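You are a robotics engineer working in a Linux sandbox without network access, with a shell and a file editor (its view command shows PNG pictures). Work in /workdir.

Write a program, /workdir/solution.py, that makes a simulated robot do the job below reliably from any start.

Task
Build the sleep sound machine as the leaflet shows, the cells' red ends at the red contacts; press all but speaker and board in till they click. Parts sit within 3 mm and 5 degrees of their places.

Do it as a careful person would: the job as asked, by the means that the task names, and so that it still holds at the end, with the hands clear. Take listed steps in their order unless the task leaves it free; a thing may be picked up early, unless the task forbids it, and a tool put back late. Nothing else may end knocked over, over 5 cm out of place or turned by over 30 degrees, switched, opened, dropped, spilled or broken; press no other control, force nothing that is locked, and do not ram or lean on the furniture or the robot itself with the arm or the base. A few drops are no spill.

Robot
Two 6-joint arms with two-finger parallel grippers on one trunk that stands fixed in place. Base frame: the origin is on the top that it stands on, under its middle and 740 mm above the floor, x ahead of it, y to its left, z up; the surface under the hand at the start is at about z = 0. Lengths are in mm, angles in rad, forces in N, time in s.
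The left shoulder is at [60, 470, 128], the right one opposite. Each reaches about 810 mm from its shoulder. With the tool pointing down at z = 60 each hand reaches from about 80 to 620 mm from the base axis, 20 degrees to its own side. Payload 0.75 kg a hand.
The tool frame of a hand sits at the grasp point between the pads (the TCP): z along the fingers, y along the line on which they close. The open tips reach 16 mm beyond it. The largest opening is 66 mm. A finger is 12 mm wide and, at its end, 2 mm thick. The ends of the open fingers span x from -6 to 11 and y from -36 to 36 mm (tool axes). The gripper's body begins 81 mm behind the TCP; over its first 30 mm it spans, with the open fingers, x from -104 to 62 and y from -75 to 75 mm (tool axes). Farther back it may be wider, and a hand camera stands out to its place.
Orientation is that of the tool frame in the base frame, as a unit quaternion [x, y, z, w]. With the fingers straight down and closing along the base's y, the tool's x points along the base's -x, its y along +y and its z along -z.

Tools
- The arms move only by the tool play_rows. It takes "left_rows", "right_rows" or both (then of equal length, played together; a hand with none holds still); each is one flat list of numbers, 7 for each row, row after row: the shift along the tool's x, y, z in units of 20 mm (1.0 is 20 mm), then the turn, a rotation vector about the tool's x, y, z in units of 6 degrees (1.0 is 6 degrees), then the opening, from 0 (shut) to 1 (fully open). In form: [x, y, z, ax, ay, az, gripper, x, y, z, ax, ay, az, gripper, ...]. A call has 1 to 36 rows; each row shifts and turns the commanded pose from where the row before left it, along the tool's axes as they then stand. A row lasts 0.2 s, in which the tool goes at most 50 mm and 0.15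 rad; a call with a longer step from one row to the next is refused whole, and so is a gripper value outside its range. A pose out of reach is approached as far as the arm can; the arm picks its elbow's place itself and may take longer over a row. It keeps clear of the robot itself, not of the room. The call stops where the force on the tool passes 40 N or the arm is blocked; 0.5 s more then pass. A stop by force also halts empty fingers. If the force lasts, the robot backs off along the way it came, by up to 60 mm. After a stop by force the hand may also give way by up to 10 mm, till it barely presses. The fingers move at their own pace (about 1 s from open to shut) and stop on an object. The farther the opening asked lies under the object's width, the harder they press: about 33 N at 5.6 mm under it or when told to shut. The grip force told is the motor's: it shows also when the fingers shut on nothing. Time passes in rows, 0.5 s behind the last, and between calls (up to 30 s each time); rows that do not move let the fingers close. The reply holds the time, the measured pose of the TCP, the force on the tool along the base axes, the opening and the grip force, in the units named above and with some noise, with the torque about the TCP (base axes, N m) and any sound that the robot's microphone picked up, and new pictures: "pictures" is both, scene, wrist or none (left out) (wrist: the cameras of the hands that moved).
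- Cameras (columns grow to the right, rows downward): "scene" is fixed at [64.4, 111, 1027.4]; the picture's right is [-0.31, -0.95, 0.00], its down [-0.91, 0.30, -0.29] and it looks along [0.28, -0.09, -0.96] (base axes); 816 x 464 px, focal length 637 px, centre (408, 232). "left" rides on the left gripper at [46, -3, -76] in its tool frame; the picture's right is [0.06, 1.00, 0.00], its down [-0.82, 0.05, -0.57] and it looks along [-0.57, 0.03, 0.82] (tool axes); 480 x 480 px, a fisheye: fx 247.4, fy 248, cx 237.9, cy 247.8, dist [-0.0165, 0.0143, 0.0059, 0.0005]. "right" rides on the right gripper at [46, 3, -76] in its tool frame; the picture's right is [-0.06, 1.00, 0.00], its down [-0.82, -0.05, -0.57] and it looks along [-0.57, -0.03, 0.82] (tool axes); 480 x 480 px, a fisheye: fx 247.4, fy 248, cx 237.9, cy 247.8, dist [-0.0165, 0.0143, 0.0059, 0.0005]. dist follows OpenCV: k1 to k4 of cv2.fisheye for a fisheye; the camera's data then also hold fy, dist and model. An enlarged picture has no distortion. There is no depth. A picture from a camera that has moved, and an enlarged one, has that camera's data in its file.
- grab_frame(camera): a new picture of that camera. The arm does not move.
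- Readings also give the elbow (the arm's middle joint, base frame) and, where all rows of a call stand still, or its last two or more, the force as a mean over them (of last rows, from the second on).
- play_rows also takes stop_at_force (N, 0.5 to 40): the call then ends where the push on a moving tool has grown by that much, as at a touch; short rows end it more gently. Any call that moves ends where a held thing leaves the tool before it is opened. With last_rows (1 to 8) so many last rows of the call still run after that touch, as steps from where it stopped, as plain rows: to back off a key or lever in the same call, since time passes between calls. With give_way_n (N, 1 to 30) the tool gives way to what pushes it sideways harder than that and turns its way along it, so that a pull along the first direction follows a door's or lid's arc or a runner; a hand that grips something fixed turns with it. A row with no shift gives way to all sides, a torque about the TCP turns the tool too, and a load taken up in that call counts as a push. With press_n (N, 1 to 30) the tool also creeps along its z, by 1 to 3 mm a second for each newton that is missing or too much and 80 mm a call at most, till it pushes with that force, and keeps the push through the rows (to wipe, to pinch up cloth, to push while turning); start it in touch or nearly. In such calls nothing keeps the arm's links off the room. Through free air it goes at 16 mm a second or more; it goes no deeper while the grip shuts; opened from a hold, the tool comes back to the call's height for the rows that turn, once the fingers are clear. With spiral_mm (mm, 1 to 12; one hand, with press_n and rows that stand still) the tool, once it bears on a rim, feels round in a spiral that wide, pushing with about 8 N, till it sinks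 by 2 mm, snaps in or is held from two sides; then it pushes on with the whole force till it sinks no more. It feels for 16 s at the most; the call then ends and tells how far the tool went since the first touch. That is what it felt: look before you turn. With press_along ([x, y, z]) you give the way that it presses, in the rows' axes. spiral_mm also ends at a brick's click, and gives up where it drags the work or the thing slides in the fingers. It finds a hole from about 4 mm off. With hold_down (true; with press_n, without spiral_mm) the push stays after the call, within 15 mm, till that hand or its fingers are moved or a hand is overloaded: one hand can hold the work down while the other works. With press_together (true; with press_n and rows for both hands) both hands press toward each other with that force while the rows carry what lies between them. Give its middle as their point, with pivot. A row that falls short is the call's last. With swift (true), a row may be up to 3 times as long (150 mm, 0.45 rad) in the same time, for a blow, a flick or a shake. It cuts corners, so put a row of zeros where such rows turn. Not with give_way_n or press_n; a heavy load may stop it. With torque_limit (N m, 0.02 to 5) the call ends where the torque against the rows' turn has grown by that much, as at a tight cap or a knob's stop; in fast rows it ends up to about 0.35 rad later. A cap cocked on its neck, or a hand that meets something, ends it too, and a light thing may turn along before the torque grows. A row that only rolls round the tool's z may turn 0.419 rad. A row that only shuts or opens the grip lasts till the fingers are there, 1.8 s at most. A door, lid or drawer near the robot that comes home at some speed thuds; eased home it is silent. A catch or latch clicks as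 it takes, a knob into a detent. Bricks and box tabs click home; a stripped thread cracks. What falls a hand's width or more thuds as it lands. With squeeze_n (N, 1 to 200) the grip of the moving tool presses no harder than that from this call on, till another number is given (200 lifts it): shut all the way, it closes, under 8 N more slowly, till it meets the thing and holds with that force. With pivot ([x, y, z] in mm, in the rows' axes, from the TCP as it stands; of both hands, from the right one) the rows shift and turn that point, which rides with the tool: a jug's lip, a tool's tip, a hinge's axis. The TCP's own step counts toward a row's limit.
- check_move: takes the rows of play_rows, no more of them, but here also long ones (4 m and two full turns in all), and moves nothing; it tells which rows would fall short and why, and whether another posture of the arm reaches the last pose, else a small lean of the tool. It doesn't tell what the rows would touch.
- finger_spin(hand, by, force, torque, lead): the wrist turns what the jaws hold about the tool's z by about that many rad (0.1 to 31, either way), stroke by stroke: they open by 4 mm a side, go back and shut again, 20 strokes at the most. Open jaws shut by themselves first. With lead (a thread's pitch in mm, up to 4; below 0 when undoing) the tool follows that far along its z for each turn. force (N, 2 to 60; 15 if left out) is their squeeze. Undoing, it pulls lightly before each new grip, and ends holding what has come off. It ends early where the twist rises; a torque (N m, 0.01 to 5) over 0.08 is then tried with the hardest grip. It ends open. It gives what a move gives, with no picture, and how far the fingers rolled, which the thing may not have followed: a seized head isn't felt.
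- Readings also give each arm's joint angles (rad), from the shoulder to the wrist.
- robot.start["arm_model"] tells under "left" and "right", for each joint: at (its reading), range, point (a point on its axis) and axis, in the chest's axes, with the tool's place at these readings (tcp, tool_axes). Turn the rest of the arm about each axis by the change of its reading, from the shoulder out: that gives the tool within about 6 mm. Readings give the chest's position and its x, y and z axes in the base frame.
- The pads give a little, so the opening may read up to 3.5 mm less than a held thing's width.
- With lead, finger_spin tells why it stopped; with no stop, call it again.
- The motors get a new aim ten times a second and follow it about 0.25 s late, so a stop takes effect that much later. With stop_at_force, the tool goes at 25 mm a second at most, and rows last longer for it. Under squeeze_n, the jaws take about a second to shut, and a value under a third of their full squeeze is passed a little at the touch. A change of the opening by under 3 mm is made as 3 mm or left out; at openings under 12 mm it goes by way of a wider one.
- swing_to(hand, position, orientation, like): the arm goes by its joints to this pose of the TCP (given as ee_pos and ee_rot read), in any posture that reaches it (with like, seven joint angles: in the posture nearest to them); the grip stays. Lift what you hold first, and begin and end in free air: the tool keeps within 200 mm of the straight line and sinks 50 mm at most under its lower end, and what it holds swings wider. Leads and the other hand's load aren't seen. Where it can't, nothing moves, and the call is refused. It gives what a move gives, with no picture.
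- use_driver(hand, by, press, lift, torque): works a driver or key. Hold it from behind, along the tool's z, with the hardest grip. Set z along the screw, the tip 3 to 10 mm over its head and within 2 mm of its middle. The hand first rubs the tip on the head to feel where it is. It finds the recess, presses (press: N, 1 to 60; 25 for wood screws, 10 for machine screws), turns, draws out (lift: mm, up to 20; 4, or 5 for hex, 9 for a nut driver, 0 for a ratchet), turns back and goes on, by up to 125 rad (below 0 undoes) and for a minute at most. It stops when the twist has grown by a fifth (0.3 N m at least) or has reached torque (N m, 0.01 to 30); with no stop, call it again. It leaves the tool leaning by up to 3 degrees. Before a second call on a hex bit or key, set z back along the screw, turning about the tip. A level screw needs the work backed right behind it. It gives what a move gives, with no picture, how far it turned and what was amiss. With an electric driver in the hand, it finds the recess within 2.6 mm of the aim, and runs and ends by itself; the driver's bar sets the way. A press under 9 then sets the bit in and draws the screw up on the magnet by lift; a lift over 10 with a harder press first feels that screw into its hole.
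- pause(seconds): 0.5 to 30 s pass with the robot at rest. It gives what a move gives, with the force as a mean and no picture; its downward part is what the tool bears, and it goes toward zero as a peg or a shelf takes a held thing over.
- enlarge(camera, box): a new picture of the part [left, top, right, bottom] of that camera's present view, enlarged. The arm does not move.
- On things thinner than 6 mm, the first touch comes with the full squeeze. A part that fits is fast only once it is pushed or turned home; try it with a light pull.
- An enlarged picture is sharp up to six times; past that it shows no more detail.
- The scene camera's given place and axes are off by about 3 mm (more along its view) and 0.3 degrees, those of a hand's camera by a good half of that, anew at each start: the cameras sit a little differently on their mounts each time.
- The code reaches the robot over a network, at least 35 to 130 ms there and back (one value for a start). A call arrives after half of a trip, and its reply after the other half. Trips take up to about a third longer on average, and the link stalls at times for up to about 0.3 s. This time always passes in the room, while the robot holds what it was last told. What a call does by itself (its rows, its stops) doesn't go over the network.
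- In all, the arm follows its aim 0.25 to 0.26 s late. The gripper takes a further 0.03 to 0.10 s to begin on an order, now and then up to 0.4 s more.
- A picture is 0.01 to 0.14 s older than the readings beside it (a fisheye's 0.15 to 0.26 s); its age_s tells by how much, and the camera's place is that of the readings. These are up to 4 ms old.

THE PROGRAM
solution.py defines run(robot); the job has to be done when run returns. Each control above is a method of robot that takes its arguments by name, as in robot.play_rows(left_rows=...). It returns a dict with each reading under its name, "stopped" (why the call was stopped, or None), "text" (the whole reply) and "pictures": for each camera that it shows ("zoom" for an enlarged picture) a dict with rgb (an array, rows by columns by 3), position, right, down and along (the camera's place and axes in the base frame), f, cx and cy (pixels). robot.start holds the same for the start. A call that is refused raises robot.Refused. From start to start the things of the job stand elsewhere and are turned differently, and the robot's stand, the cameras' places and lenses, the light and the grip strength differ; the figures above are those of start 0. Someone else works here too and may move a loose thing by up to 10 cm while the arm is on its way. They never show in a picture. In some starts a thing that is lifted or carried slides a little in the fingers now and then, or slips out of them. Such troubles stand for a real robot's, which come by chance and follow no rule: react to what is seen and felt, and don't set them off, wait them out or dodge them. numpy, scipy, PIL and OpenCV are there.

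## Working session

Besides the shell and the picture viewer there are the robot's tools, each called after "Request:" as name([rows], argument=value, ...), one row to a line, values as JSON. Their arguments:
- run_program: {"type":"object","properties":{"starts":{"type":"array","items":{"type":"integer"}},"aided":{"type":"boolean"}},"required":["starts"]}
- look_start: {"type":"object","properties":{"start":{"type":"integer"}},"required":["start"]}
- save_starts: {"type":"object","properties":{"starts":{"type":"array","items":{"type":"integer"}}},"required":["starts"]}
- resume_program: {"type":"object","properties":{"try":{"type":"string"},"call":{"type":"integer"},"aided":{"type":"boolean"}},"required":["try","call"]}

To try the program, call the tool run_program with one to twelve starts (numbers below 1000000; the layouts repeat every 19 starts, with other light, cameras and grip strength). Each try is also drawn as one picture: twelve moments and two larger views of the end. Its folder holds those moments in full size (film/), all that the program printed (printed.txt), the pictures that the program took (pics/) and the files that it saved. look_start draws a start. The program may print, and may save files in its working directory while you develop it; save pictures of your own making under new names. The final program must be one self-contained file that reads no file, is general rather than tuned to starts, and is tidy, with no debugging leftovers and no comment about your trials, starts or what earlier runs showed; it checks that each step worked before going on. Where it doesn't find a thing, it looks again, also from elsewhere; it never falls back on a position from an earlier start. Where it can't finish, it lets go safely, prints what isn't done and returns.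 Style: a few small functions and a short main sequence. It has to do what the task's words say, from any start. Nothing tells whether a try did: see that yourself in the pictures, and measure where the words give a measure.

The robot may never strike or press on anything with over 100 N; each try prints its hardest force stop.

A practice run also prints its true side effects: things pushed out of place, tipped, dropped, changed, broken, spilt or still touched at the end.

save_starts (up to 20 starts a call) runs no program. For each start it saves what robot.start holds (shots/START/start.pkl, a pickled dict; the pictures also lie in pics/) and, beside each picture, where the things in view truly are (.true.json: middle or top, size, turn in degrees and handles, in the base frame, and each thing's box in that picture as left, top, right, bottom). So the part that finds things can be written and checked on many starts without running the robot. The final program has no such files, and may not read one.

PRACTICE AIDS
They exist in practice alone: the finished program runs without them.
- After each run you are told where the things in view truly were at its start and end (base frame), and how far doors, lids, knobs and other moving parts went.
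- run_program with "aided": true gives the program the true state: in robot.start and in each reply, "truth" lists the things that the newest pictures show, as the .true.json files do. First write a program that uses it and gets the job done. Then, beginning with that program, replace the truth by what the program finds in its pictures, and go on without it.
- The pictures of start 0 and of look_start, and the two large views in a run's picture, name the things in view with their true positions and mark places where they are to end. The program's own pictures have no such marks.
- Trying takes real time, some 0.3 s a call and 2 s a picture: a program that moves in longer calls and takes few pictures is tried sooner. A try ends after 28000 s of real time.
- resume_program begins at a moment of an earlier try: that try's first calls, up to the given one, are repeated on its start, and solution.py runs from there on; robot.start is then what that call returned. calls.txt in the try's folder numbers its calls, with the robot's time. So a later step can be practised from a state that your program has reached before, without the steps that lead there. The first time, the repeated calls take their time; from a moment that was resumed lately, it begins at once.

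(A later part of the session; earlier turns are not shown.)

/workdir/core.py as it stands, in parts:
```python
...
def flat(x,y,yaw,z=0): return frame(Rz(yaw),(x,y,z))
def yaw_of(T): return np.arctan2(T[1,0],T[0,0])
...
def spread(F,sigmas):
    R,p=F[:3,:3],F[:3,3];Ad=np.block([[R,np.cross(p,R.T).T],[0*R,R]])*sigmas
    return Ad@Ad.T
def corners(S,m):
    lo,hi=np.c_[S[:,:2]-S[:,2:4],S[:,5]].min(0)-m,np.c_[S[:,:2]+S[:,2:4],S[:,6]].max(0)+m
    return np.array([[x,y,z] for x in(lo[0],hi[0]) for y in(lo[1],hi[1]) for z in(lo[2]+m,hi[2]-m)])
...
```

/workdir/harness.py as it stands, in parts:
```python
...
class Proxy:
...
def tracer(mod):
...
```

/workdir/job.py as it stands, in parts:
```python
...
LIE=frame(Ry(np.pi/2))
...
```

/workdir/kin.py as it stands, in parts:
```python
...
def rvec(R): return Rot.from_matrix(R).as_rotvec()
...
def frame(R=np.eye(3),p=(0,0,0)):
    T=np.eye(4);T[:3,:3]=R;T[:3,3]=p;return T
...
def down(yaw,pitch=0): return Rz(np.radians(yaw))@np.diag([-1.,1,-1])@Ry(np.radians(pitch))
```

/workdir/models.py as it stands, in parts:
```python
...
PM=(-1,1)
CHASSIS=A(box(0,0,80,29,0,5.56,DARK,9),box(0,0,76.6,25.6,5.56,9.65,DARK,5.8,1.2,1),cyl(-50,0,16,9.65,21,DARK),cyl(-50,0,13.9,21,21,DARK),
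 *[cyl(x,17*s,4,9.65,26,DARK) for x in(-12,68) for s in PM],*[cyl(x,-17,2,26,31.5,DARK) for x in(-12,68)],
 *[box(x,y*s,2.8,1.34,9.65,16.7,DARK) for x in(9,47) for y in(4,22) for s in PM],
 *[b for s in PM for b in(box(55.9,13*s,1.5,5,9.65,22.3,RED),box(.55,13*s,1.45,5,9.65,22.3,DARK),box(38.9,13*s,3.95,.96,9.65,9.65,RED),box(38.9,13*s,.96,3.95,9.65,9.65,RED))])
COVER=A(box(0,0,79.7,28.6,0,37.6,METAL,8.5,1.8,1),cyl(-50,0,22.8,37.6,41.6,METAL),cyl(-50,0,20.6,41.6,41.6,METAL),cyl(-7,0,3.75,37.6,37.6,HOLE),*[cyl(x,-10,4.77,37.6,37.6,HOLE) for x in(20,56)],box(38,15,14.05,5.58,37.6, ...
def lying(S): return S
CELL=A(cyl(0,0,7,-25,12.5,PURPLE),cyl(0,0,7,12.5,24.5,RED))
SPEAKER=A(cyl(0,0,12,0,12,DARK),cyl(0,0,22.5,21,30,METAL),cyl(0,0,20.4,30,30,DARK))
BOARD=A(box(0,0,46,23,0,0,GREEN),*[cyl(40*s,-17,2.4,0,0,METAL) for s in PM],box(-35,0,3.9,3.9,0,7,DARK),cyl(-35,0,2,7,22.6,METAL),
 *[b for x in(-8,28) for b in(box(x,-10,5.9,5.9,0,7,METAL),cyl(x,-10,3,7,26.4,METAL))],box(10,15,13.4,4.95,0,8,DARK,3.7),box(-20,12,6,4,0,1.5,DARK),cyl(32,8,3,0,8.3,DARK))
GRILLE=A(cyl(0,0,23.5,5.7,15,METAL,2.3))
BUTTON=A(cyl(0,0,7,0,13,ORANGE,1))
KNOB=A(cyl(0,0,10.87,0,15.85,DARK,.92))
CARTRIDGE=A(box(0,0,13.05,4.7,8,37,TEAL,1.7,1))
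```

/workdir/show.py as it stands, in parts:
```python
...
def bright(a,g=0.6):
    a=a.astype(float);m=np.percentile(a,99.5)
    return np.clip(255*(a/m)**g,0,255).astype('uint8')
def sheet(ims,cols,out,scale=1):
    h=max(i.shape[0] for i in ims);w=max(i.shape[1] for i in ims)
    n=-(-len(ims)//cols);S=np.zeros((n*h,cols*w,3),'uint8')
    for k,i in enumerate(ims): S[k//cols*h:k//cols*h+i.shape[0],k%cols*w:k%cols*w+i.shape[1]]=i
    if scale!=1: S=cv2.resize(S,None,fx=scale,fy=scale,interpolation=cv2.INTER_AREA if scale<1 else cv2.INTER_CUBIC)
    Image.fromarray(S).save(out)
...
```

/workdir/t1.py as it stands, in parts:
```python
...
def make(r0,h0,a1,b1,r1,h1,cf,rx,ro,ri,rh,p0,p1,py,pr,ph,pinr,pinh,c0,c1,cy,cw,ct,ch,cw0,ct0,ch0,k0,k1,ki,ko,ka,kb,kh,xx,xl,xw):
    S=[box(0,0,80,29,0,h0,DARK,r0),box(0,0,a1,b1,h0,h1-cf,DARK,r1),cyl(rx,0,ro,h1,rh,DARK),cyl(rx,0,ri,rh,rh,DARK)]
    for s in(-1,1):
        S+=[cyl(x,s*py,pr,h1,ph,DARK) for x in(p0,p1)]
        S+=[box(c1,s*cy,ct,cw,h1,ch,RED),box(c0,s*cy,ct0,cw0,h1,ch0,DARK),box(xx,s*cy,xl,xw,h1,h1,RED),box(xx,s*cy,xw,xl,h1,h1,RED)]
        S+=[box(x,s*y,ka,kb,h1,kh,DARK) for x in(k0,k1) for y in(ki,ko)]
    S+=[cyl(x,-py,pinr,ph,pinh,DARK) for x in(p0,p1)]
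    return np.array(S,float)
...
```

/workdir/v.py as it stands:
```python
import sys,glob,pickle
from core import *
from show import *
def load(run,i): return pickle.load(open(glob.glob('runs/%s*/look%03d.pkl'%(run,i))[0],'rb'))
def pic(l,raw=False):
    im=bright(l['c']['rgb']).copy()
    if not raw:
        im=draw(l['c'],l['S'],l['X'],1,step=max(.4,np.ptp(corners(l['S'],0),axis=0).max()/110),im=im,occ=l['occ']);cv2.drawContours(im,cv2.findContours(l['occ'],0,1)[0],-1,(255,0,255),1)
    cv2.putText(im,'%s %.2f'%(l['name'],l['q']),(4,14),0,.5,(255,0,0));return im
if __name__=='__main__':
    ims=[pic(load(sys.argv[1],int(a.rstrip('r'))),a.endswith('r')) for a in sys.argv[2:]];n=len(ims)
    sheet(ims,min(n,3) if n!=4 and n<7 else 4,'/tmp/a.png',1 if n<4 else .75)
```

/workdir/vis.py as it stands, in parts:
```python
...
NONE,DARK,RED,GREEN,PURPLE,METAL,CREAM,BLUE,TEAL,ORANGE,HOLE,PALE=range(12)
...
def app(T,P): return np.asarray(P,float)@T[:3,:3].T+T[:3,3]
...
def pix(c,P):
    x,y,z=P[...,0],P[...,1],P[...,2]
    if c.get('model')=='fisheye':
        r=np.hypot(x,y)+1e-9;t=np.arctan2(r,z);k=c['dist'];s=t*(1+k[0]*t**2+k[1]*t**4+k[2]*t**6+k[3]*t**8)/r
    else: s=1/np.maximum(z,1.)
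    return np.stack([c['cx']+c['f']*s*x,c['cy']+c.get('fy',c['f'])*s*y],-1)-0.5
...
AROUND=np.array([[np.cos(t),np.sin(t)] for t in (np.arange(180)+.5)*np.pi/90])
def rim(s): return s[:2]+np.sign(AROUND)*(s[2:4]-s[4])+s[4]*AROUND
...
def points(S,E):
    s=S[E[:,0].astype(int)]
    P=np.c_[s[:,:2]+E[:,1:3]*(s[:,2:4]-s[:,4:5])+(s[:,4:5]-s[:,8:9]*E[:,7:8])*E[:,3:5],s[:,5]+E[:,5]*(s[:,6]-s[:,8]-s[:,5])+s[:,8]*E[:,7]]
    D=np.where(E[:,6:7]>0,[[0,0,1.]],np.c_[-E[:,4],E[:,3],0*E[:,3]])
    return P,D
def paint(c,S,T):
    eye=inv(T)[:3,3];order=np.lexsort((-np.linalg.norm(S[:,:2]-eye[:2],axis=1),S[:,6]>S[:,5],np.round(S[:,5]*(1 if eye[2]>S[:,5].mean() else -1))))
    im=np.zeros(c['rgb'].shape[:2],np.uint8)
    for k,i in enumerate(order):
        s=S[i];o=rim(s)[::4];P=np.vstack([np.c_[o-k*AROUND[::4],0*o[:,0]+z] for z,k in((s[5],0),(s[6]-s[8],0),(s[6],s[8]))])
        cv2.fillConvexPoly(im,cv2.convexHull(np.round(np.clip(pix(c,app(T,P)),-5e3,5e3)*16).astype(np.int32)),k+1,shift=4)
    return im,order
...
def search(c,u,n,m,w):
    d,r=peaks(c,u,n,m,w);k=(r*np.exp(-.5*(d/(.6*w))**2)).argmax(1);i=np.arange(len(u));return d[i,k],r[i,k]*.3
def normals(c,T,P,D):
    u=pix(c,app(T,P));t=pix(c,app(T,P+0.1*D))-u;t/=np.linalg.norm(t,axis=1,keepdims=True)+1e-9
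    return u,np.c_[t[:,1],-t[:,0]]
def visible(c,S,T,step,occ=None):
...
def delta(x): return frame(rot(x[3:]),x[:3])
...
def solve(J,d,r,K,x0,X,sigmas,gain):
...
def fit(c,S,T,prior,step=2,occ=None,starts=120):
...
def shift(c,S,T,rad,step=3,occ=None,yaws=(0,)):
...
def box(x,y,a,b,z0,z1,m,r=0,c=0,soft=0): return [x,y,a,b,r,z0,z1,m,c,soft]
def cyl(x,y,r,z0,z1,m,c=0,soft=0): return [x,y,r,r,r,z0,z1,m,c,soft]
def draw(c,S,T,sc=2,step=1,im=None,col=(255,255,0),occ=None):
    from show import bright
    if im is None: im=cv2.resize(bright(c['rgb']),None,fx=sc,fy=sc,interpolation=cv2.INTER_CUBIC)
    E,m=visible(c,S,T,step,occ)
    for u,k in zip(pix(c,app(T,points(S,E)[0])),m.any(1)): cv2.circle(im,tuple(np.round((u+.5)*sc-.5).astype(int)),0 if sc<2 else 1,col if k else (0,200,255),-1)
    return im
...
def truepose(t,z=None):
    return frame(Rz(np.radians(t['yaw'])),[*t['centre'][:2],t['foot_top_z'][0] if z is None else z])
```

View /tmp/a.png

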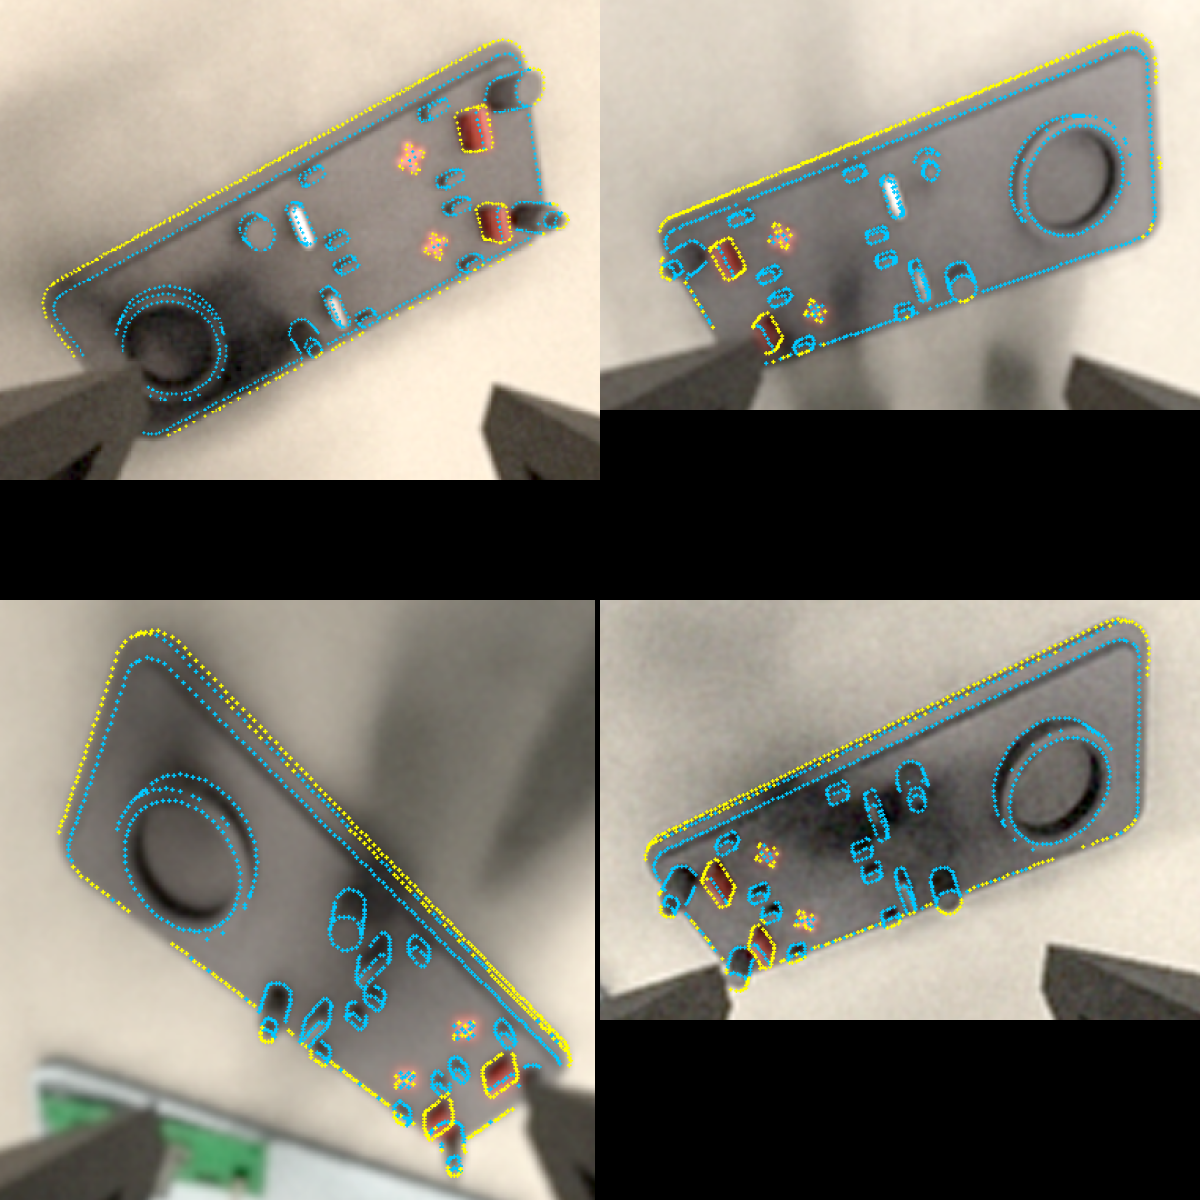

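```bash
cd /workdir && cat > refine.py <<'E'
from v import *
def refine(make,par,groups,fixed=(),rounds=(4,3,3,2,2,2),step=.8,sig=1.):
    """groups: dict(T=world pose, prior=cov or sigmas, views=[(c,C,occ)])"""
    par=dict(par);free=[k for k in par if k not in fixed];nf=len(free);nv=sum(len(g['views']) for g in groups);N=nf+6*len(groups)+6*nv
    K=np.zeros((N,N));K[:nf,:nf]=np.eye(nf)/sig**2;x0=np.zeros(N)
    for i,g in enumerate(groups): a=nf+6*i;K[a:a+6,a:a+6]=np.diag(1/np.square(g['prior'])) if np.ndim(g['prior'])==1 else np.linalg.inv(g['prior'])
    b=nf+6*len(groups);K[b:,b:]=np.diag(np.tile(1/np.square([.15,.15,.15,.0015,.0015,.0015]),nv))
    for w in rounds:
        p={**par,**{k:par[k]+x0[j] for j,k in enumerate(free)}};S=make(**p);dS=[make(**{**p,k:p[k]+1e-3})-S for k in free];A=[];d=[];W0=[];v=b;out=[]
        for i,g in enumerate(groups):
            for c,C,occ in g['views']:
                T=inv(C)@g['T']@delta(x0[nf+6*i:nf+6*i+6]+x0[v:v+6]);out.append((c,T,occ))
                E,m=visible(c,S,T,step,occ);P,D=points(S,E);u,n=normals(c,T,P,D);dd,r=search(c,u,n,m,w);J=np.zeros((len(u),N))
                for j in range(nf): J[:,j]=((pix(c,app(T,points(S+dS[j],E)[0]))-u)*n).sum(1)/1e-3
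                for j,e in enumerate(np.eye(6)): J[:,nf+6*i+j]=J[:,v+j]=((pix(c,app(T@delta(e*1e-4),P))-u)*n).sum(1)/1e-4
                A.append(J);d.append(dd);W0.append(np.minimum(r/.3,1)**2*.3);v+=6
        A=np.vstack(A);d=np.concatenate(d);W0=np.concatenate(W0);x=np.zeros(N)
        for s in(w,w/2,w/3,w/4):
            W=W0/(1+((d-A@x)/max(s,.5))**2)**2;H=A.T@(W[:,None]*A)+K;x=np.linalg.solve(H,A.T@(W*d)-K@x0)
        x0+=x
    sd=np.sqrt(np.diag(np.linalg.inv(H)));p={**par,**{k:par[k]+x0[j] for j,k in enumerate(free)}}
    print('w %.2f'%(W.mean()/.3),', '.join('%s=%.2f(%.2f)'%(k,p[k],sd[j]) for j,k in enumerate(free)))
    for i,g in enumerate(groups): print('   ',x0[nf+6*i:nf+6*i+6]*[1,1,1,57.3,57.3,57.3],end='')
    print();return p,make(**p),out
def crop(c,S,T,occ,size=450,step=1,raw=False):
    u=pix(c,app(T,corners(S,2)));lo=np.maximum(u.min(0),0).astype(int);hi=np.minimum(u.max(0),479).astype(int);k=size/(hi-lo).max()
    a=cv2.resize(bright(c['rgb']),None,fx=3,fy=3,interpolation=cv2.INTER_CUBIC) if raw else draw(c,S,T,3,step,occ=occ)
    return cv2.resize(a[3*lo[1]:3*hi[1],3*lo[0]:3*hi[0]],None,fx=k/3,fy=k/3,interpolation=cv2.INTER_AREA)
def grouped(R,name,z,pre=np.eye(4),prior=(1,1,.2,.002,.002,.02)):
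    G=[]
    for key in sorted({(l['st'],l['h']) for l in R if l['name']==name}):
        L=[l for l in R if l['name']==name and (l['st'],l['h'])==key];W=[l['C']@l['X']@inv(pre) for l in L];p=np.median([w[:3,3] for w in W],0)
        print(name,key,'z',np.array([w[2,3] for w in W]))
        G.append(dict(T=flat(p[0],p[1],yaw_of(W[1]),z)@pre,prior=spread(inv(pre),prior),views=[(l['c'],l['C'],l['occ']) for l in L]))
    return G
E
cat > p.py <<'E'
from refine import *
from job import LIE
R=pickle.load(open('/tmp/ref.pkl','rb'));ims=[]
def go(name,make,par,z,pre=np.eye(4),fixed=(),show=(0,7),**k):
    p,S,o=refine(make,par,grouped(R,name,z,pre),fixed,**k);ims.extend(crop(o[i][0],S,*o[i][1:]) for i in show)
go('cell',lambda r,a,b,e,c:A(cyl(0,0,r,a,b,PURPLE),cyl(0,0,r,b,e,RED,c)),dict(r=7,a=-25,b=12.5,e=24.5,c=0),11,LIE,('a','c'))
go('speaker',lambda r,z0,z1,ri,zi:A(cyl(0,0,r,z0,z1,METAL),cyl(0,0,ri,zi,zi,DARK)),dict(r=22.5,z0=21,z1=30,ri=20.4,zi=30.01),4)
def cover(r,h,cf,ro,ri,rh,bx,br,p0,p1,py,pr,kx,ky,ka,kb,a,b,z0):
    return A(box(0,0,a,b,z0,h,METAL,r,cf,1),cyl(-50,0,ro,h,rh,METAL),cyl(-50,0,ri,rh,rh,METAL),cyl(bx,0,br,h,h,HOLE),*[cyl(x,py,pr,h,h,HOLE) for x in(p0,p1)],box(kx,ky,ka,kb,h,h,HOLE))
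go('cover',cover,dict(r=8.5,h=37.6,cf=1.8,ro=22.8,ri=20.6,rh=41.6,bx=-7,br=3.75,p0=20,p1=56,py=-10,pr=4.77,kx=38,ky=15,ka=14.05,kb=5.58,a=79.7,b=28.6,z0=0),4,fixed=('bx','p0','p1','py','kx','ky'),rounds=(6,5,4,3,3,2,2,2),step=1.5)
sheet(ims,3,'/tmp/a.png')
E
python3 p.py
```

```text
cell (0, 'left') z [9.33 7.74 8.55 8.34 8.21 9.43]
cell (10, 'left') z [8.92 8.46 8.67 8.62 6.88 8.73]
cell (14, 'left') z [ 9.61  7.58  9.    8.83 10.7   9.16]
w 0.37 r=6.87(0.01), b=12.15(0.04), e=23.95(0.04)
    [ 0.02  0.46  0.07  0.06 -0.03 -0.  ]    [ 0.43  0.38 -0.02 -0.06 -0.01  0.  ]    [ 0.02  0.59  0.15 -0.11  0.01 -0.  ]
speaker (0, 'left') z [3.6  3.64 3.44 3.55]
speaker (10, 'left') z [3.52 3.15 3.04 3.18 2.93]
speaker (14, 'left') z [3.78 3.52 3.82 3.31]
w 0.76 r=22.50(0.02), z0=20.58(0.17), z1=29.59(0.15), ri=20.33(0.02), zi=29.63(0.15)
    [ 0.05  0.04  0.05 -0.01 -0.01  0.01]    [-0.15  0.12 -0.22 -0.01 -0.06  0.11]    [-0.    0.03  0.11  0.06  0.01  0.01]
cover (0, 'right') z [1.63 3.47 4.58 3.53 3.9  3.84]
cover (10, 'right') z [1.49 4.45 5.19 3.98 4.36 5.27]
cover (14, 'right') z [3.3  2.92 3.16 2.78 2.86 2.99]
w 0.55 r=8.98(0.19), h=37.19(0.14), cf=1.84(0.09), ro=22.54(0.05), ri=19.13(0.05), rh=40.52(0.14), br=3.46(0.09), pr=4.61(0.05), ka=14.02(0.08), kb=5.47(0.06), a=79.89(0.07), b=28.85(0.05), z0=-0.53(0.20)
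    [-0.33  0.12  0.04 -0.05 -0.1   0.27]    [-0.11  0.32  0.66 -0.04 -0.01  0.02]    [-0.16  0.39 -0.78 -0.06 -0.08 -0.03]
```

View /tmp/a.png

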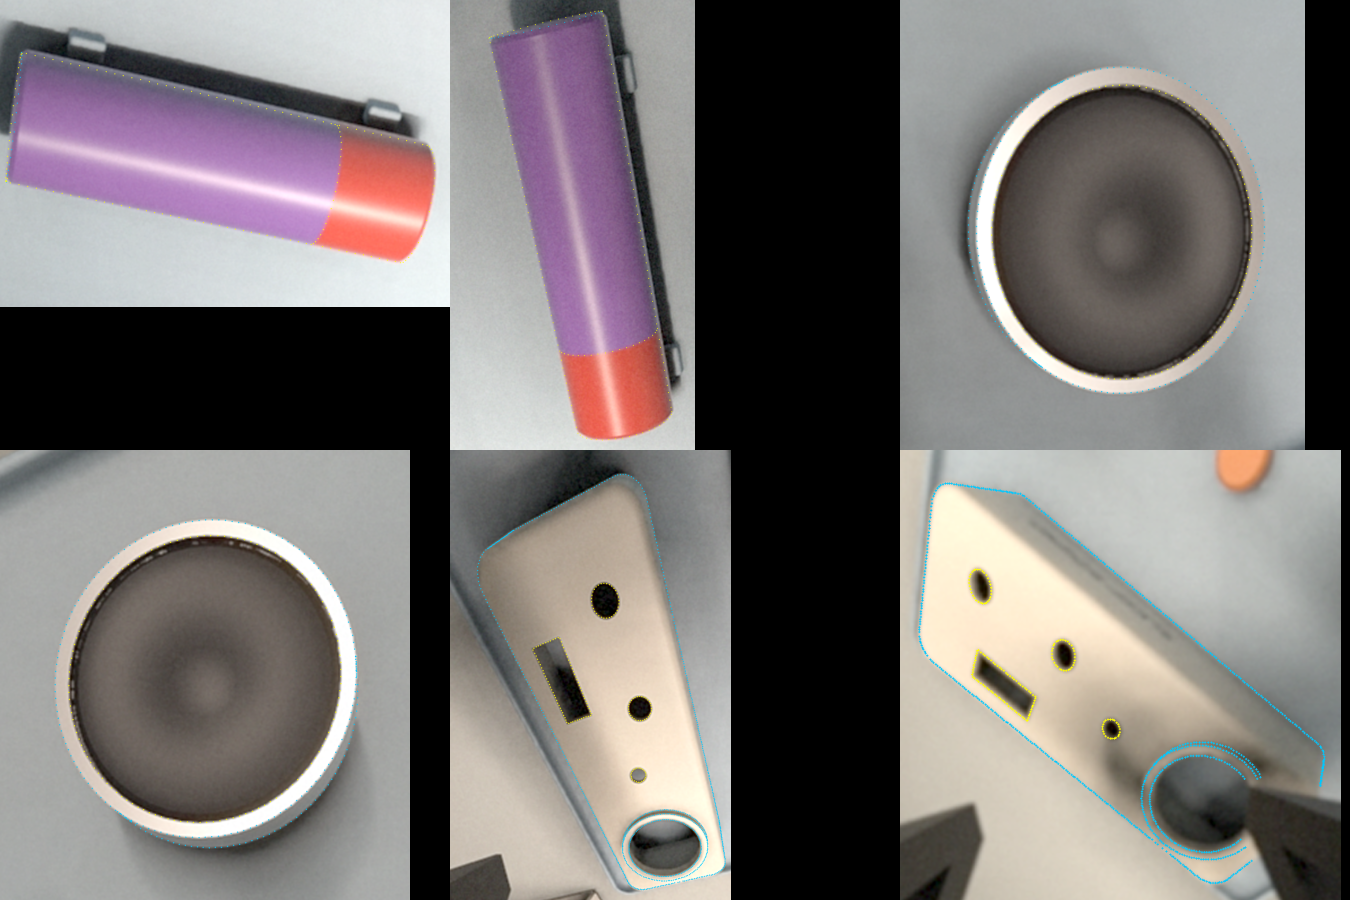

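```bash
cd /workdir && cat > p.py <<'E'
from core import *
import pickle
for st in(14,0,10):
    log,tr=pickle.load(open(f'runs/013_start{st}/log.pkl','rb'));X=[];Y=[]
    for g,p,A_,T,cmd,r in log:
        if r['left_ft_force'][2]<11: continue
        M=tcp(r,'left');q=ik('left',M);_,ax,pt=fk('left',q,full=True);J=np.c_[np.cross(ax,M[:3,3]-pt)/1000,ax]
        X.append(ik('left',cmd)-q);Y.append(-J@np.r_[r['left_ft_force'],r['left_wrist_torque']])
        if g==0 or p: print(st,g,p,X[-1]*1e3,Y[-1],r['left_ft_force'],r['left_wrist_torque'],M[:3,3])
    X,Y=np.array(X),np.array(Y);print('K',(X*Y).sum(0)/(X*X).sum(0))
E
python3 p.py
```

```text
14 0 0 [  1.46  12.42  17.33  16.62 -22.87  -8.69] [ 0.12  5.35  1.63  0.14 -1.27  0.04] [-0.8, 4.6, 14.7] [0.42, 0.1, -0.02] [162.9  52.9  14.2]
14 0 0 [  1.87  30.12  19.68  15.92 -38.94  -8.08] [-0.19 11.25  2.5   0.02 -3.09  0.04] [-3.6, 12.8, 31.3] [0.65, 0.21, -0.01] [162.9  53.   14.2]
K [-118.64  400.09  108.27    1.63   67.98   -1.54]
0 0 0 [ -1.08  13.75   5.44  11.06 -12.09  -8.55] [-0.17  5.52  2.13 -0.03 -0.99  0.06] [-1.0, 3.3, 14.8] [0.31, 0.1, -0.06] [150.8  58.9  16.2]
0 0 0 [ -0.88  20.44   6.24  10.55 -17.63  -8.07] [ 0.03  6.92  2.56  0.03 -1.3   0.02] [-0.9, 4.6, 18.6] [0.38, 0.09, -0.02] [150.8  58.9  16.2]
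0 30 24 [ -3.45  19.51   4.87   3.08 -21.39   8.17] [-0.74  5.64  1.28  0.14 -1.83  0.01] [-3.6, 5.9, 16.5] [0.49, 0.02, 0.21] [149.7  59.7  15.7]
0 30 -24 [ -0.58  17.54   8.31   5.78 -20.45  -8.37] [ 0.82  6.26  2.95 -0.33 -1.13  0.05] [2.1, 1.8, 16.1] [0.33, 0.01, -0.2] [149.6  58.8  19.1]
0 30 -24 [  0.79  22.04  11.29   2.33 -24.19 -15.67] [ 0.55  7.12  2.62 -0.46 -1.94 -0.11] [0.9, 3.8, 19.4] [0.62, 0.03, -0.16] [149.9  57.7  19. ]
K [ 95.5  349.91 247.17  -4.36  71.42   2.53]
10 0 0 [ -0.81   3.7   22.33   7.16 -16.67  -3.94] [ 0.37  6.02  2.49  0.16 -0.88  0.03] [0.2, 3.5, 15.6] [0.31, 0.06, -0.03] [150.6  49.4  17.9]
10 0 0 [ -1.78  10.65  22.64   9.1  -21.56  -5.98] [-0.04  7.83  2.55  0.02 -1.58  0.05] [-1.4, 6.6, 20.8] [0.37, 0.08, -0.05] [150.5  49.4  17.9]
10 0 0 [ -0.8   31.46  19.54   6.57 -29.49  -3.51] [-0.21 13.65  4.   -0.06 -2.96  0.05] [-3.2, 13.1, 36.6] [0.59, 0.13, -0.05] [150.5  49.5  17.9]
K [ 10.22 501.43 153.48   2.42  88.46   0.09]
```

```bash
cd /workdir
python3 - <<'E'
s=open('models.py').read()
s=s.replace("CELL=A(cyl(0,0,7,-25,12.5,PURPLE),cyl(0,0,7,12.5,24.5,RED))","CELL=A(cyl(0,0,6.9,-25,12.15,PURPLE),cyl(0,0,6.9,12.15,23.95,RED))")
s=s.replace("SPEAKER=A(cyl(0,0,12,0,12,DARK),cyl(0,0,22.5,21,30,METAL),cyl(0,0,20.4,30,30,DARK))","SPEAKER=A(cyl(0,0,22.5,20.7,29.7,METAL),cyl(0,0,20.35,29.7,29.7,DARK))")
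a=s.index("COVER=");b=s.index("\n",a)
s=s[:a]+"COVER=A(box(0,0,79.9,28.9,0,37.4,METAL,9,1.84,1),cyl(-50,0,22.55,37.4,40.8,METAL),cyl(-50,0,19.15,40.8,40.8,METAL),cyl(-7,0,3.5,37.4,37.4,HOLE),*[cyl(x,-10,4.6,37.4,37.4,HOLE) for x in(20,56)],box(38,15,14,5.5,37.4,37.4,HOLE))"+s[b:]
open('models.py','w').write(s)
E
cat > core.py <<'E'
from models import *
from scipy.optimize import least_squares
np.set_printoptions(suppress=True,precision=2,linewidth=200)
DEG=np.pi/180
def vec(T): return np.r_[T[:3,3],rvec(T[:3,:3])]
def at(x=0,y=0,z=0): return frame(p=(x,y,z))
def flat(x,y,yaw,z=0): return frame(Rz(yaw),(x,y,z))
def yaw_of(T): return np.arctan2(T[1,0],T[0,0])
def show(T): return vec(T)*[1,1,1,57.3,57.3,57.3]
def over(v): return np.maximum(v,0)
def mount(h):
    s=SIDE[h];r=np.array([.0603*s,.9982,0]);a=np.array([-.5736,.0346*s,.8184]);r/=np.linalg.norm(r);a-=r*(a@r);a/=np.linalg.norm(a)
    return frame(np.c_[r,np.cross(a,r),a],[46.3,-2.75*s,-75.6])
def trace(*a,**k): pass
def corners(S,m=0):
    return np.array([[*(p+m*n),z] for s in S for p,n in zip(rim(s)[7::15],AROUND[7::15]) for z in s[5:7]])
def hand_points(g):
    fingers=[[x,y*(g/2+t*k),z] for z,t,xs in((16,2,(-2.7,9.3)),(4,6.5,(-4.5,12)),(-10,12,(-6,15))) for x in xs for y in PM for k in(0,1)]
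    return np.array(fingers+[[x,y*(g/2+25),-40] for x in(-14,22) for y in PM]+[[x,y,z] for x in(-104,-60,-20,20,62) for y in(-75,-38,0,38,75) for z in(-81,-111)])
def spread(F,sigmas):
    R,p=F[:3,:3],F[:3,3];Ad=np.block([[R,np.cross(p,R.T).T],[0*R,R]])*sigmas
    return Ad@Ad.T
STIFFNESS=np.array([400,380,200,80,80,80])*1e3
class Arm:
    def __init__(s,robot,h):
        s.robot,s.h,s.r=robot,h,robot.start;s.cmd=tcp(s.r,h);s.g=66.;s.cal=np.zeros(12);s.lens=s.r['pictures'][h];s.clicks=0;s.shoulder=np.array([60,470*SIDE[h],128])
    def true(s,T,cal=None): return fk(s.h,ik(s.h,T)+(s.cal if cal is None else cal)[:6])
    def read(s,T): return fk(s.h,ik(s.h,T)-s.cal[:6])
    def mount(s,cal=None): return mount(s.h)@delta((s.cal if cal is None else cal)[6:12])
    def pose(s): return s.true(tcp(s.r,s.h))
    def aim(s): return s.true(s.cmd)
    def width(s): return s.r[s.h+'_gripper_width']
    def force(s): return np.array(s.r[s.h+'_ft_force'])
    def play(s,path,**k):
        for i in range(0,len(path),36):
            rows=[]
            for T in map(s.read,path[i:i+36]):
                rows+=[*vec(inv(s.cmd)@T)/([20]*3+[6*DEG]*3),s.g/66];s.cmd=T
            s.r=s.robot.play_rows(**{s.h+'_rows':[float(x) for x in rows]},**k);s.clicks+='snap' in s.r['text'] or 'click' in s.r['text']
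            if s.r['stopped'] or 'out of reach' in s.r['text']:
                print('STOP',s.r['stopped']);s.cmd=tcp(s.r,s.h);return False
        return True
    def grip(s,g,**k): s.g=min(g,66);return s.play([s.aim()],**k)
    def line(s,T,step=10,start=None):
        A=s.aim() if start is None else start;v=rvec(A[:3,:3].T@T[:3,:3]);d=T[:3,3]-A[:3,3];n=int(max(np.linalg.norm(d)/step,np.linalg.norm(v)/.1))+1
        return [frame(A[:3,:3]@rot(v*t),A[:3,3]+d*t) for t in np.arange(1,n+1)/n]
    def move(s,T,step=10): return s.play(s.line(T,step)+[T])
    def sweep(s,A,B):
        qa,qb=ik(s.h,A),ik(s.h,B);pa,pb=[np.array([np.hypot(*T[:2,3]),np.arctan2(T[1,3],T[0,3]),T[2,3]]) for T in(A,B)];path=[A]
        for t in np.linspace(0,1,201)[1:]:
            r,a,z=pa+(pb-pa)*t;T=s.within(frame(fk(s.h,qa+(qb-qa)*t)[:3,:3],(r*np.cos(a),r*np.sin(a),z)));d=vec(inv(path[-1])@T)
            if t==1 or np.linalg.norm(d[:3])>30 or np.linalg.norm(d[3:])>.11: path.append(T)
        return path[1:]
    def within(s,T):
        w=T[:3,3]-199.65*T[:3,2]-s.shoulder;k=min(1,np.sqrt(596**2-w[2]**2)/np.hypot(*w[:2]))
        return at(*w[:2]*(k-1))@T
    def travel(s,T,height=105):
        A=s.aim();A1,T1=[s.within(at(z=max(0,height-X[2,3]))@X) for X in(A,T)]
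        return s.play(s.line(A1,15)+s.sweep(A1,T1)+s.line(T,12,T1)+[T])
    def descend(s,T,up,back):
        U=at(*up*back)@T;return s.play(s.line(U,8)+[U]+s.line(T,2,U))
    def settle(s,T,up,tol=.4,tries=4,fix=np.zeros(3)):
        for i in range(tries):
            s.descend(at(*fix)@T,up,12);e=T[:3,3]-s.pose()[:3,3];fix=fix+e*(.7 if i else 1)
            trace('settle',e=e)
            if np.hypot(*e[:2])<tol and abs(e[2])<1.5: break
        return fix
    def push(s,F):
        q=ik(s.h,s.pose());T,ax,pt=fk(s.h,q,full=True)
        return s.play(s.line(fk(s.h,q+np.cross(ax,T[:3,3]-pt)@[0,0,-F]/STIFFNESS),3))
    def zoom(s,P):
        C=s.pose()@s.mount();p=app(inv(C),P);n=p[:,:2]/np.maximum(p[:,2:],1);lo,hi=np.clip(n.min(0),-1.3,1.1),np.clip(n.max(0),-1.1,1.3);m,w=(lo+hi)/2,max(.16,(hi-lo).max()/2)
        u=pix(s.lens,np.array([[[m[0]+x*w,m[1]+y*w,1] for x in PM] for y in PM]));box=np.clip([u[:,0,0].max(),u[0,:,1].max(),u[:,1,0].min(),u[1,:,1].min()],0,480)
        return s.robot.enlarge(camera=s.h,box=[int(v) for v in box])['pictures']['zoom'],C
    def hidden(s,c,things=()):
        im=np.zeros(c['rgb'].shape[:2],np.uint8);g=s.width()/2;M=inv(s.mount())
        for y in PM:
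            P=np.array([[9.5,g-.3,16.5],[-3,g-.3,16.5],[9.5,g+3,16.5],[-14,g-.3,-50],[22,g-.3,-40],[22,g+30,-40],[-14,g+30,-40]])*[1,y,1]
            cv2.fillConvexPoly(im,cv2.convexHull(np.clip(pix(c,app(M,P)),-5e3,5e3).astype(np.int32)),1)
        for S,T in things: im|=cv2.dilate(paint(c,S,M@T)[0],np.ones((7,7),np.uint8))
        return im
    def look(s,S,T,prior,margin=6,search=0,yaws=(0,),name='',hide=()):
        c,C=s.zoom(app(T,corners(S,margin)));occ=s.hidden(c,[(S2,inv(s.pose())@T2) for S2,T2 in hide]);X=X0=inv(C)@T;step=max(.5,np.ptp(corners(S),axis=0).max()/90)
        if search: X=shift(c,S,X,min(search*c['f']/X[2,3],120),step*1.5,occ,yaws);X=slide(X0,X,C)
        X,f=fit(c,S,X,prior,step,occ);f.update(X=X,read=tcp(s.r,s.h),c=c,occ=occ)
        trace('look',arm=s,name=name,c=c,S=S,X=X,X0=X0,occ=occ,f=f,prior=prior,C=C)
        return C@X,f
    def viewpoint(s,p,dist,spin,side=0,lean=0,obstacles=()):
        d=p-s.shoulder;poses=[]
        for a in range(-30,60,5):
            R=Rz(np.arctan2(d[1],d[0]))@Ry(np.pi-a*DEG)@Rx(side*DEG)@Rz(spin*DEG);T=frame(R,p-R@(mount(s.h)[:3,3]+dist*np.array([-.15,0,.99])))
            poses.append((s.cost(T,66,obstacles)+abs(a-lean)*.2+over(70-T[2,3]),a,T))
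        return min(poses)[2]
    def cost(s,T,g,obstacles=()):
        q=ik(s.h,T);reach=np.linalg.norm(T[:3,3]-199.65*T[:3,2]-s.shoulder);P=app(T,hand_points(g))
        elbow=-300*np.sin(q[1])*abs(np.sin(q[0]))+50*abs(np.cos(q[0]))+25*abs(np.sin(q[0]))
        c=.15*over(reach-560)+10*over(reach-592)+.3*over(elbow-70)+2*over(elbow-105)+1e3*(over(np.abs(q[[3,5]])-2.75).sum()+over(q[4]-2.05)+over(.35-q[4])+over(q[2]-2.9))
        c+=.2*over(P[:,0].max()-460)+3*over(110-np.hypot(P[:,0],P[:,1]).min())+5*over(25-P[24:,2].min())
        for S,X in obstacles:
            d=np.abs(app(inv(X),P)[:,None]-np.c_[S[:,:2],(S[:,5]+S[:,6])/2])-np.c_[S[:,2:4]-S[:,4:5],(S[:,6]-S[:,5])/2]
            gap=np.maximum(np.linalg.norm(over(d[...,:2]),axis=2)-S[:,4],d[...,2]).min();c+=over(4-gap)**2
        return c
def slide(X0,X,C):
    """the pose that X0 takes when moved level to lie along X's line of sight"""
    W0,W=C@X0,C@X;d=W[:3,3]-C[:3,3];v=rvec(W[:3,:3]@W0[:3,:3].T);v=rvec(W0[:3,:3].T@rot(np.cross(d/np.linalg.norm(d),(W0[:3,3]-C[:3,3])/np.linalg.norm(W0[:3,3]-C[:3,3])))@W[:3,:3])
    return inv(C)@frame(W0[:3,:3]@Rz(v[2]),C[:3,3]+d*(W0[2,3]-C[2,3])/d[2])
CAL_PRIOR=np.array([1e-5,.005,.005,.05,.05,.07,1.5,1.5,3,.003,.003,.003])
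def calibrate(arm,T):
    s=SIDE[arm.h];seen=[];x=np.r_[arm.cal,T[:2,3],yaw_of(T)];floor=np.diag(np.square([.2,.2,.2,.002,.002,.001]))
    def expected(x,f): return inv(arm.true(f['read'],x)@arm.mount(x))@flat(*x[12:])
    def solve(x):
        W=[np.linalg.inv(np.linalg.cholesky(np.linalg.inv(f['H']+np.eye(6)*1e-3)*4+floor)) for f in seen]
        return least_squares(lambda x:np.concatenate([w@vec(inv(expected(x,f))@f['X']) for f,w in zip(seen,W)]+[x[:12]/CAL_PRIOR]),x,x_scale=np.r_[CAL_PRIOR,1,1,.01],loss='soft_l1')
    for k,(dist,spin,side,lean) in enumerate([(210,60,0,15),(180,130,-20,10),(170,70,20,35),(160,0,-25,10),(170,-70,-10,40),(160,-130,15,0),(150,-20,20,10),(160,110,10,-10)]):
        arm.travel(arm.viewpoint(T[:3,3]+[0,0,12],dist,-spin*s,side*s,lean),80)
        u=1 if k<2 else .6 if k<3 else .3
        W,f=arm.look(CHASSIS,T,np.array([4,4,6,.05,.05,.05])*u,margin=25*u,search=25*u,yaws=np.arange(-6,7,3)*u,name='cal');seen.append(f)
        sol=solve(x);x=sol.x;arm.cal=x[:12];T=flat(*x[12:])
    for k in(1,.5):
        print('cal',x[1:6]/DEG,x[6:9],x[9:12]/DEG,x[12:14],'%.1f'%(x[14]/DEG),'rms',np.sqrt((sol.fun[:-12].reshape(-1,6)**2).mean(1)))
        for f in seen: f['X'],g=fit(f['c'],CHASSIS,expected(x,f),np.array([1,1,1,.01,.01,.01])*k,1.5,f['occ'],40);f.update(g)
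        sol=solve(x);x=sol.x;arm.cal=x[:12]
    print('cal',x[1:6]/DEG,x[6:9],x[9:12]/DEG,x[12:14],'%.1f'%(x[14]/DEG),'rms',np.sqrt((sol.fun[:-12].reshape(-1,6)**2).mean(1)))
    return flat(*x[12:])
def park(arm): arm.travel(frame(down(0),[340,430*SIDE[arm.h],200]))
E
cat > job.py <<'E'
from core import *
import core
LIE=frame(Ry(np.pi/2))
UP=np.array([0,0,1.])
class Part:
    def __init__(s,name,hand,shape,grips,seat,hovers,clicks=True,round=False,model=np.eye(4)):
        s.__dict__.update({k:v for k,v in locals().items() if k!='s'});s.pose=None;s.done=False
# grips: contact point, tips' depth below it, closing yaw, width
def parts():
    cell=lambda y:Part('cell','left',CELL,[((0,0,0),3.5,0,14)],at(28,y,16.7),[15],model=LIE)
    knob=lambda x:Part('knob','right',KNOB,[((0,0,11),5,0,22)],at(x,-10,44),[13],round=True)
    return [cell(13),cell(-13),Part('speaker','left',SPEAKER,[((0,0,26),5,0,45)],at(-50,0,9.65),[14],False,True),
     Part('board','left',BOARD,[((-8,-10,4.5),2.5,y,11.8) for y in(0,90)],at(28,0,27.6),[11],False),
     Part('cover','right',COVER,[((0,0,26),10,0,58)],at(0,0,5.56),[38,16]),
     Part('grille','right',GRILLE,[((0,0,10.5),3,0,47)],at(-50,0,40.7),[9],round=True),
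     Part('cartridge','right',CARTRIDGE,[((0,0,30),6,0,9.4),((0,0,30),6,90,26)],at(38,15,28),[18]),
     Part('button','right',BUTTON,[((0,0,9),4.5,0,14)],at(-7,0,44),[9],round=True),knob(20),knob(56)]
def turned(a): return frame(Rz(a*DEG))
def shifted(S,T): return S+np.r_[T[:2,3],0,0,0,T[2,3],T[2,3],0,0,0]
def assembly(P):
    done={p.name for p in P if p.done}
    if 'cover' not in done: return np.vstack([CHASSIS]+[shifted(p.shape,p.seat) for p in P if p.done and p.name!='cell'])
    shafts=A(cyl(-7,0,2,43,50.2,METAL),*[cyl(x,-10,3,43,54,METAL) for x in(20,56)])
    return np.vstack([CHASSIS[:1],shafts]+[shifted(p.shape,p.seat) for p in P[4:] if p.done])
def plan(arm,part,seat,loose,built):
    best=(np.inf,)
    for c,depth,yaw,width in part.grips:
      for pitch in(0,-8,8,-16,16,-24,24,-32,32):
        for roll in((0,-8,8) if part.name=='cell' else(0,)):
          for flip in((0,) if part.round else(0,180)):
            touch=at(3.3,0,16-depth+5*abs(np.sin(pitch*DEG)))
            G=frame(down(yaw+flip,pitch)@Rx(roll*DEG),c)@inv(touch);cost=.35*abs(pitch)+.6*abs(roll);turns=[]
            if cost>best[0]: continue
            for T,g,rise,obstacles in((part.pose,min(66,width+14),30,loose),(seat,min(66,width+6),part.hovers[0]+14,built)):
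                k,a=min((arm.cost(T@turned(a)@G,g,obstacles)+arm.cost(at(z=rise)@T@turned(a)@G,g)+.01*abs(ik(arm.h,T@turned(a)@G)[5]),a) for a in(range(0,360,15) if part.round else(0,)));cost+=k;turns.append(a)
            if cost<best[0]: best=(cost,G,touch,width,turns,(yaw+flip,pitch,roll))
    return best
def seek(arm,part,sig,T=None,**k):
    T=part.pose if T is None else T
    W,f=arm.look(part.shape,T@part.model,spread(inv(part.model),sig),name=part.name,**k);return level(part,W@inv(part.model),T),f
def level(part,T,old):
    if part.round: z=T[:3,2];x=old[:3,0]-z*(old[:3,0]@z);x/=np.linalg.norm(x)
    elif part.name=='cell': x=T[:3,0];z=old[:3,2]-x*(old[:3,2]@x);z/=np.linalg.norm(z)
    else: return T
    return frame(np.c_[x,np.cross(z,x),z],T[:3,3])
def pick(arm,part,seat,loose,built):
    cost,G,touch,width,turns,info=plan(arm,part,seat,loose,built);print('PLAN',part.name,'%.1f'%cost,info,turns)
    part.pose=part.pose@turned(turns[0]);arm.g=66;arm.travel(part.pose@G@at(z=-60))
    tilt,dz=(.06,3) if part.name=='board' else (.004,.5)
    part.pose,f=seek(arm,part,[2,2,dz,tilt,tilt,.04],margin=20,search=20,yaws=(-4,0,4))
    arm.g=min(66,width+16);arm.move(part.pose@G@at(z=-32),5)
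    part.pose,f=seek(arm,part,[1,1,dz/2,tilt/2,tilt/2,.02]);print('at',show(part.pose))
    T=part.pose@G;up=part.pose[:3,2];fix=arm.settle(at(*up*(24 if part.name=='cover' else 13))@T,up,.8,3);arm.descend(at(*fix)@T,up,25);print('grasp err',T[:3,3]-arm.pose()[:3,3])
    H=inv(arm.pose())@part.pose;H[1,3]=inv(G)[1,3];arm.grip(0);print('width',arm.width(),arm.r[arm.h+'_grip_force'])
    arm.move(at(*up*35)@arm.aim(),5)
    return in_hand(arm,part,H,touch),touch,width,turns[1]
def in_hand(arm,part,H,touch):
    T,f=arm.look(part.shape,arm.pose()@H@part.model,spread(inv(H@part.model)@touch,[1.2,.5,1,.01,.03,.02]),name='held '+part.name)
    H2=level(part,inv(arm.pose())@T@inv(part.model),H);print('held',show(inv(touch)@H2@inv(H)@touch));return H2
def base_view(arm,T,S,B,held):
    free=arm.hidden(arm.lens,held)==0;P=app(B,corners(S));best=[]
    for x in(0,-35,-70):
        for y in(0,-40,40,-80,80):
            d=T[:3,:3]@[x,y,0];V=at(d[0],d[1])@T;u=pix(arm.lens,app(inv(V@arm.mount()),P));ok=np.linalg.norm(u-240,axis=1)<200;u=u[ok].astype(int)
            best.append((np.hypot(x,y)*.3+arm.cost(V,66)-100*min(.7,free[u[:,1],u[:,0]].sum()/len(P)),x,y,V))
    print('view',min(best)[:3]);return min(best)[3]
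def look_base(arm,P,B,sig=1.5,hide=(),**k):
    cells=[(p.shape,B@p.seat@p.model) for p in P[:2] if p.done and not P[3].done]
    W,f=arm.look(assembly(P),B,[sig,sig,.4,.003,.003,.015*sig],name='base',hide=cells+list(hide),**k);return W
def place(arm,part,P,B,H,touch,width,turn):
    seat=part.seat@turned(turn);high=max(part.hovers[0]+18,45)
    arm.travel(base_view(arm,at(z=high)@B@seat@inv(H),assembly(P),B,[(part.shape,H@part.model)]))
    H=in_hand(arm,part,H,touch);B=look_base(arm,P,B,3,[(part.shape,arm.pose()@H@part.model)],margin=15,search=15,yaws=(-3,0,3));B=look_base(arm,P,B,1,[(part.shape,arm.pose()@H@part.model)])
    T=B@seat@inv(H);arm.move(at(z=high)@T);fix=np.zeros(3);n=arm.clicks
    for z in part.hovers: fix=arm.settle(at(z=z)@T,UP,fix=fix)
    arm.descend(at(*fix)@at(z=-1)@T,UP,z+13);rel=lambda:show(inv(B@part.seat)@arm.pose()@H@inv(turned(turn)))
    print('down',rel(),arm.force())
    for F in(range(10,37,4) if part.clicks else(6,)):
        if arm.clicks>n or not arm.push(F): break
        print('push',F,rel(),arm.force())
    arm.push(2);print('rest',rel());arm.grip(width+6);arm.move(at(z=30)@arm.pose(),4);arm.g=66;part.done=True
    arm.travel(arm.viewpoint(B[:3,3]+[0,0,25],160,-60*SIDE[arm.h],0,15),80);B=look_base(arm,P,B,3,margin=12,search=10)
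    W,f=seek(arm,part,[1.5,1.5,2,.03,.03,.03],B@part.seat);print('SEATED',part.name,show(inv(B@part.seat)@W),arm.clicks-n)
    return B
E
cat > solution.py <<'E'
import sys; sys.path.insert(0,'/workdir')
import core,harness,pickle,os
from job import *
harness.tracer(core)
NAMES=dict(cell='lithium cell',speaker='small speaker',board='circuit board',cover='sound machine cover',grille='speaker grille',cartridge='sound cartridge',button='power button',knob='control knob')
def true_pose(t,name):
    if name=='cell': return truepose(t,t['centre'][2])
    if name=='board': return frame(Rz(t['yaw']*DEG),np.array(t['centre'])-[0,0,12.4])
    return truepose(t)
def run(robot):
    robot=harness.Proxy(robot);tr=robot.truth
    if os.path.exists('/workdir/resume.pkl'):
        arms,P,B,first,robot.n=pickle.load(open('/workdir/resume.pkl','rb'))
        for a in arms.values(): a.robot=robot
        for p,q in zip(P,parts()): p.__dict__.update({k:v for k,v in q.__dict__.items() if k not in('pose','done')})
    else:
        arms={h:Arm(robot,h) for h in SIDE};P=parts();B={};first=0
        for i,p in enumerate(P): p.pose=true_pose(tr[NAMES[p.name]][int(i in(1,9))],p.name)
        park(arms['left']);B['right']=calibrate(arms['right'],truepose(tr['sound machine chassis'][0]));park(arms['right']);B['left']=calibrate(arms['left'],truepose(tr['sound machine chassis'][0]));B['d']=B['right']@inv(B['left'])
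    for i,p in list(enumerate(P))[first:]:
        for a in arms.values(): a.robot=None
        pickle.dump((arms,P,B,i,robot.n),open('state%d.pkl'%i,'wb'));print('=====',i,p.name,'call',robot.n)
        for a in arms.values(): a.robot=robot
        arm=arms[p.hand]
        if i==4: park(arms['left']);B['right']=B['d']@B['left']
        b=B[p.hand];loose=[(q.shape,q.pose@q.model) for q in P[i+1:] if q.hand==p.hand]
        B[p.hand]=place(arm,p,P,b,*pick(arm,p,b@p.seat,loose,[(assembly(P),b)]))
        print('TRUTH',[(t['centre'],t['yaw'],t['tilt'],t['foot_top_z']) for k in('sound machine chassis',NAMES[p.name]) for t in tr[k]])
    park(arm)
E
```

```text
(no output)
```

Request:
run_program(starts=[14], aided=true)

```text
start 14: the program ran to its end; ended at 723 s after 350 calls; force stops 0; side effects: none; picture: runs/014_start14/film.png
truly, at the start (base frame, mm): sound machine chassis middle [333.0, 17.0, 17.0], turned -91.0 degrees; small speaker middle [290.0, 240.0, 19.0], turned -83.0 degrees; circuit board middle [396.0, 290.0, 26.0], turned -168.0 degrees; lithium cell middle [255.0, 341.0, 11.0], turned -83.0 degrees; lithium cell middle [299.0, 347.0, 11.0], turned 97.0 degrees; sound machine cover middle [380.0, -233.0, 25.0], turned -97.0 degrees; speaker grille middle [284.0, -166.0, 12.0], turned -97.0 degrees; sound cartridge middle [307.0, -285.0, 23.0], turned -97.0 degrees; power button middle [307.0, -229.0, 11.0], turned -97.0 degrees; control knob middle [258.0, -219.0, 12.0], turned -97.0 degrees; control knob middle [222.0, -300.0, 12.0], turned 64.0 degrees; cover tray middle [322.0, -226.0, 6.0], turned -97.0 degrees; cell tray middle [331.0, 297.0, 7.0], turned -83.0 degrees; leaflet middle [585.0, 24.0, 133.0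], turned -87.0 degrees
truly, at the end (base frame, mm): sound machine chassis middle [332.0, 18.0, 17.0], turned -90.0 degrees; small speaker middle [331.0, 68.0, 25.0], turned -105.0 degrees; circuit board middle [369.0, 246.0, 18.0], turned -167.0 degrees; lithium cell middle [345.0, -10.0, 17.0], turned -90.0 degrees; lithium cell middle [319.0, -10.0, 17.0], turned -91.0 degrees; sound machine cover middle [332.0, 18.0, 27.0], turned -91.0 degrees; speaker grille middle [332.0, 68.0, 50.0], turned 75.0 degrees; sound cartridge middle [332.0, -26.0, 48.0], turned -95.0 degrees; power button middle [327.0, 22.0, 50.0], turned 126.0 degrees; control knob middle [313.0, -4.0, 56.0], turned 41.0 degrees; control knob middle [321.0, -37.0, 61.0], turned 8.0 degrees; cell tray middle [330.0, 297.0, 7.0], turned -83.0 degrees; cover tray middle [319.0, -229.0, 6.0], turned -97.0 degrees
```

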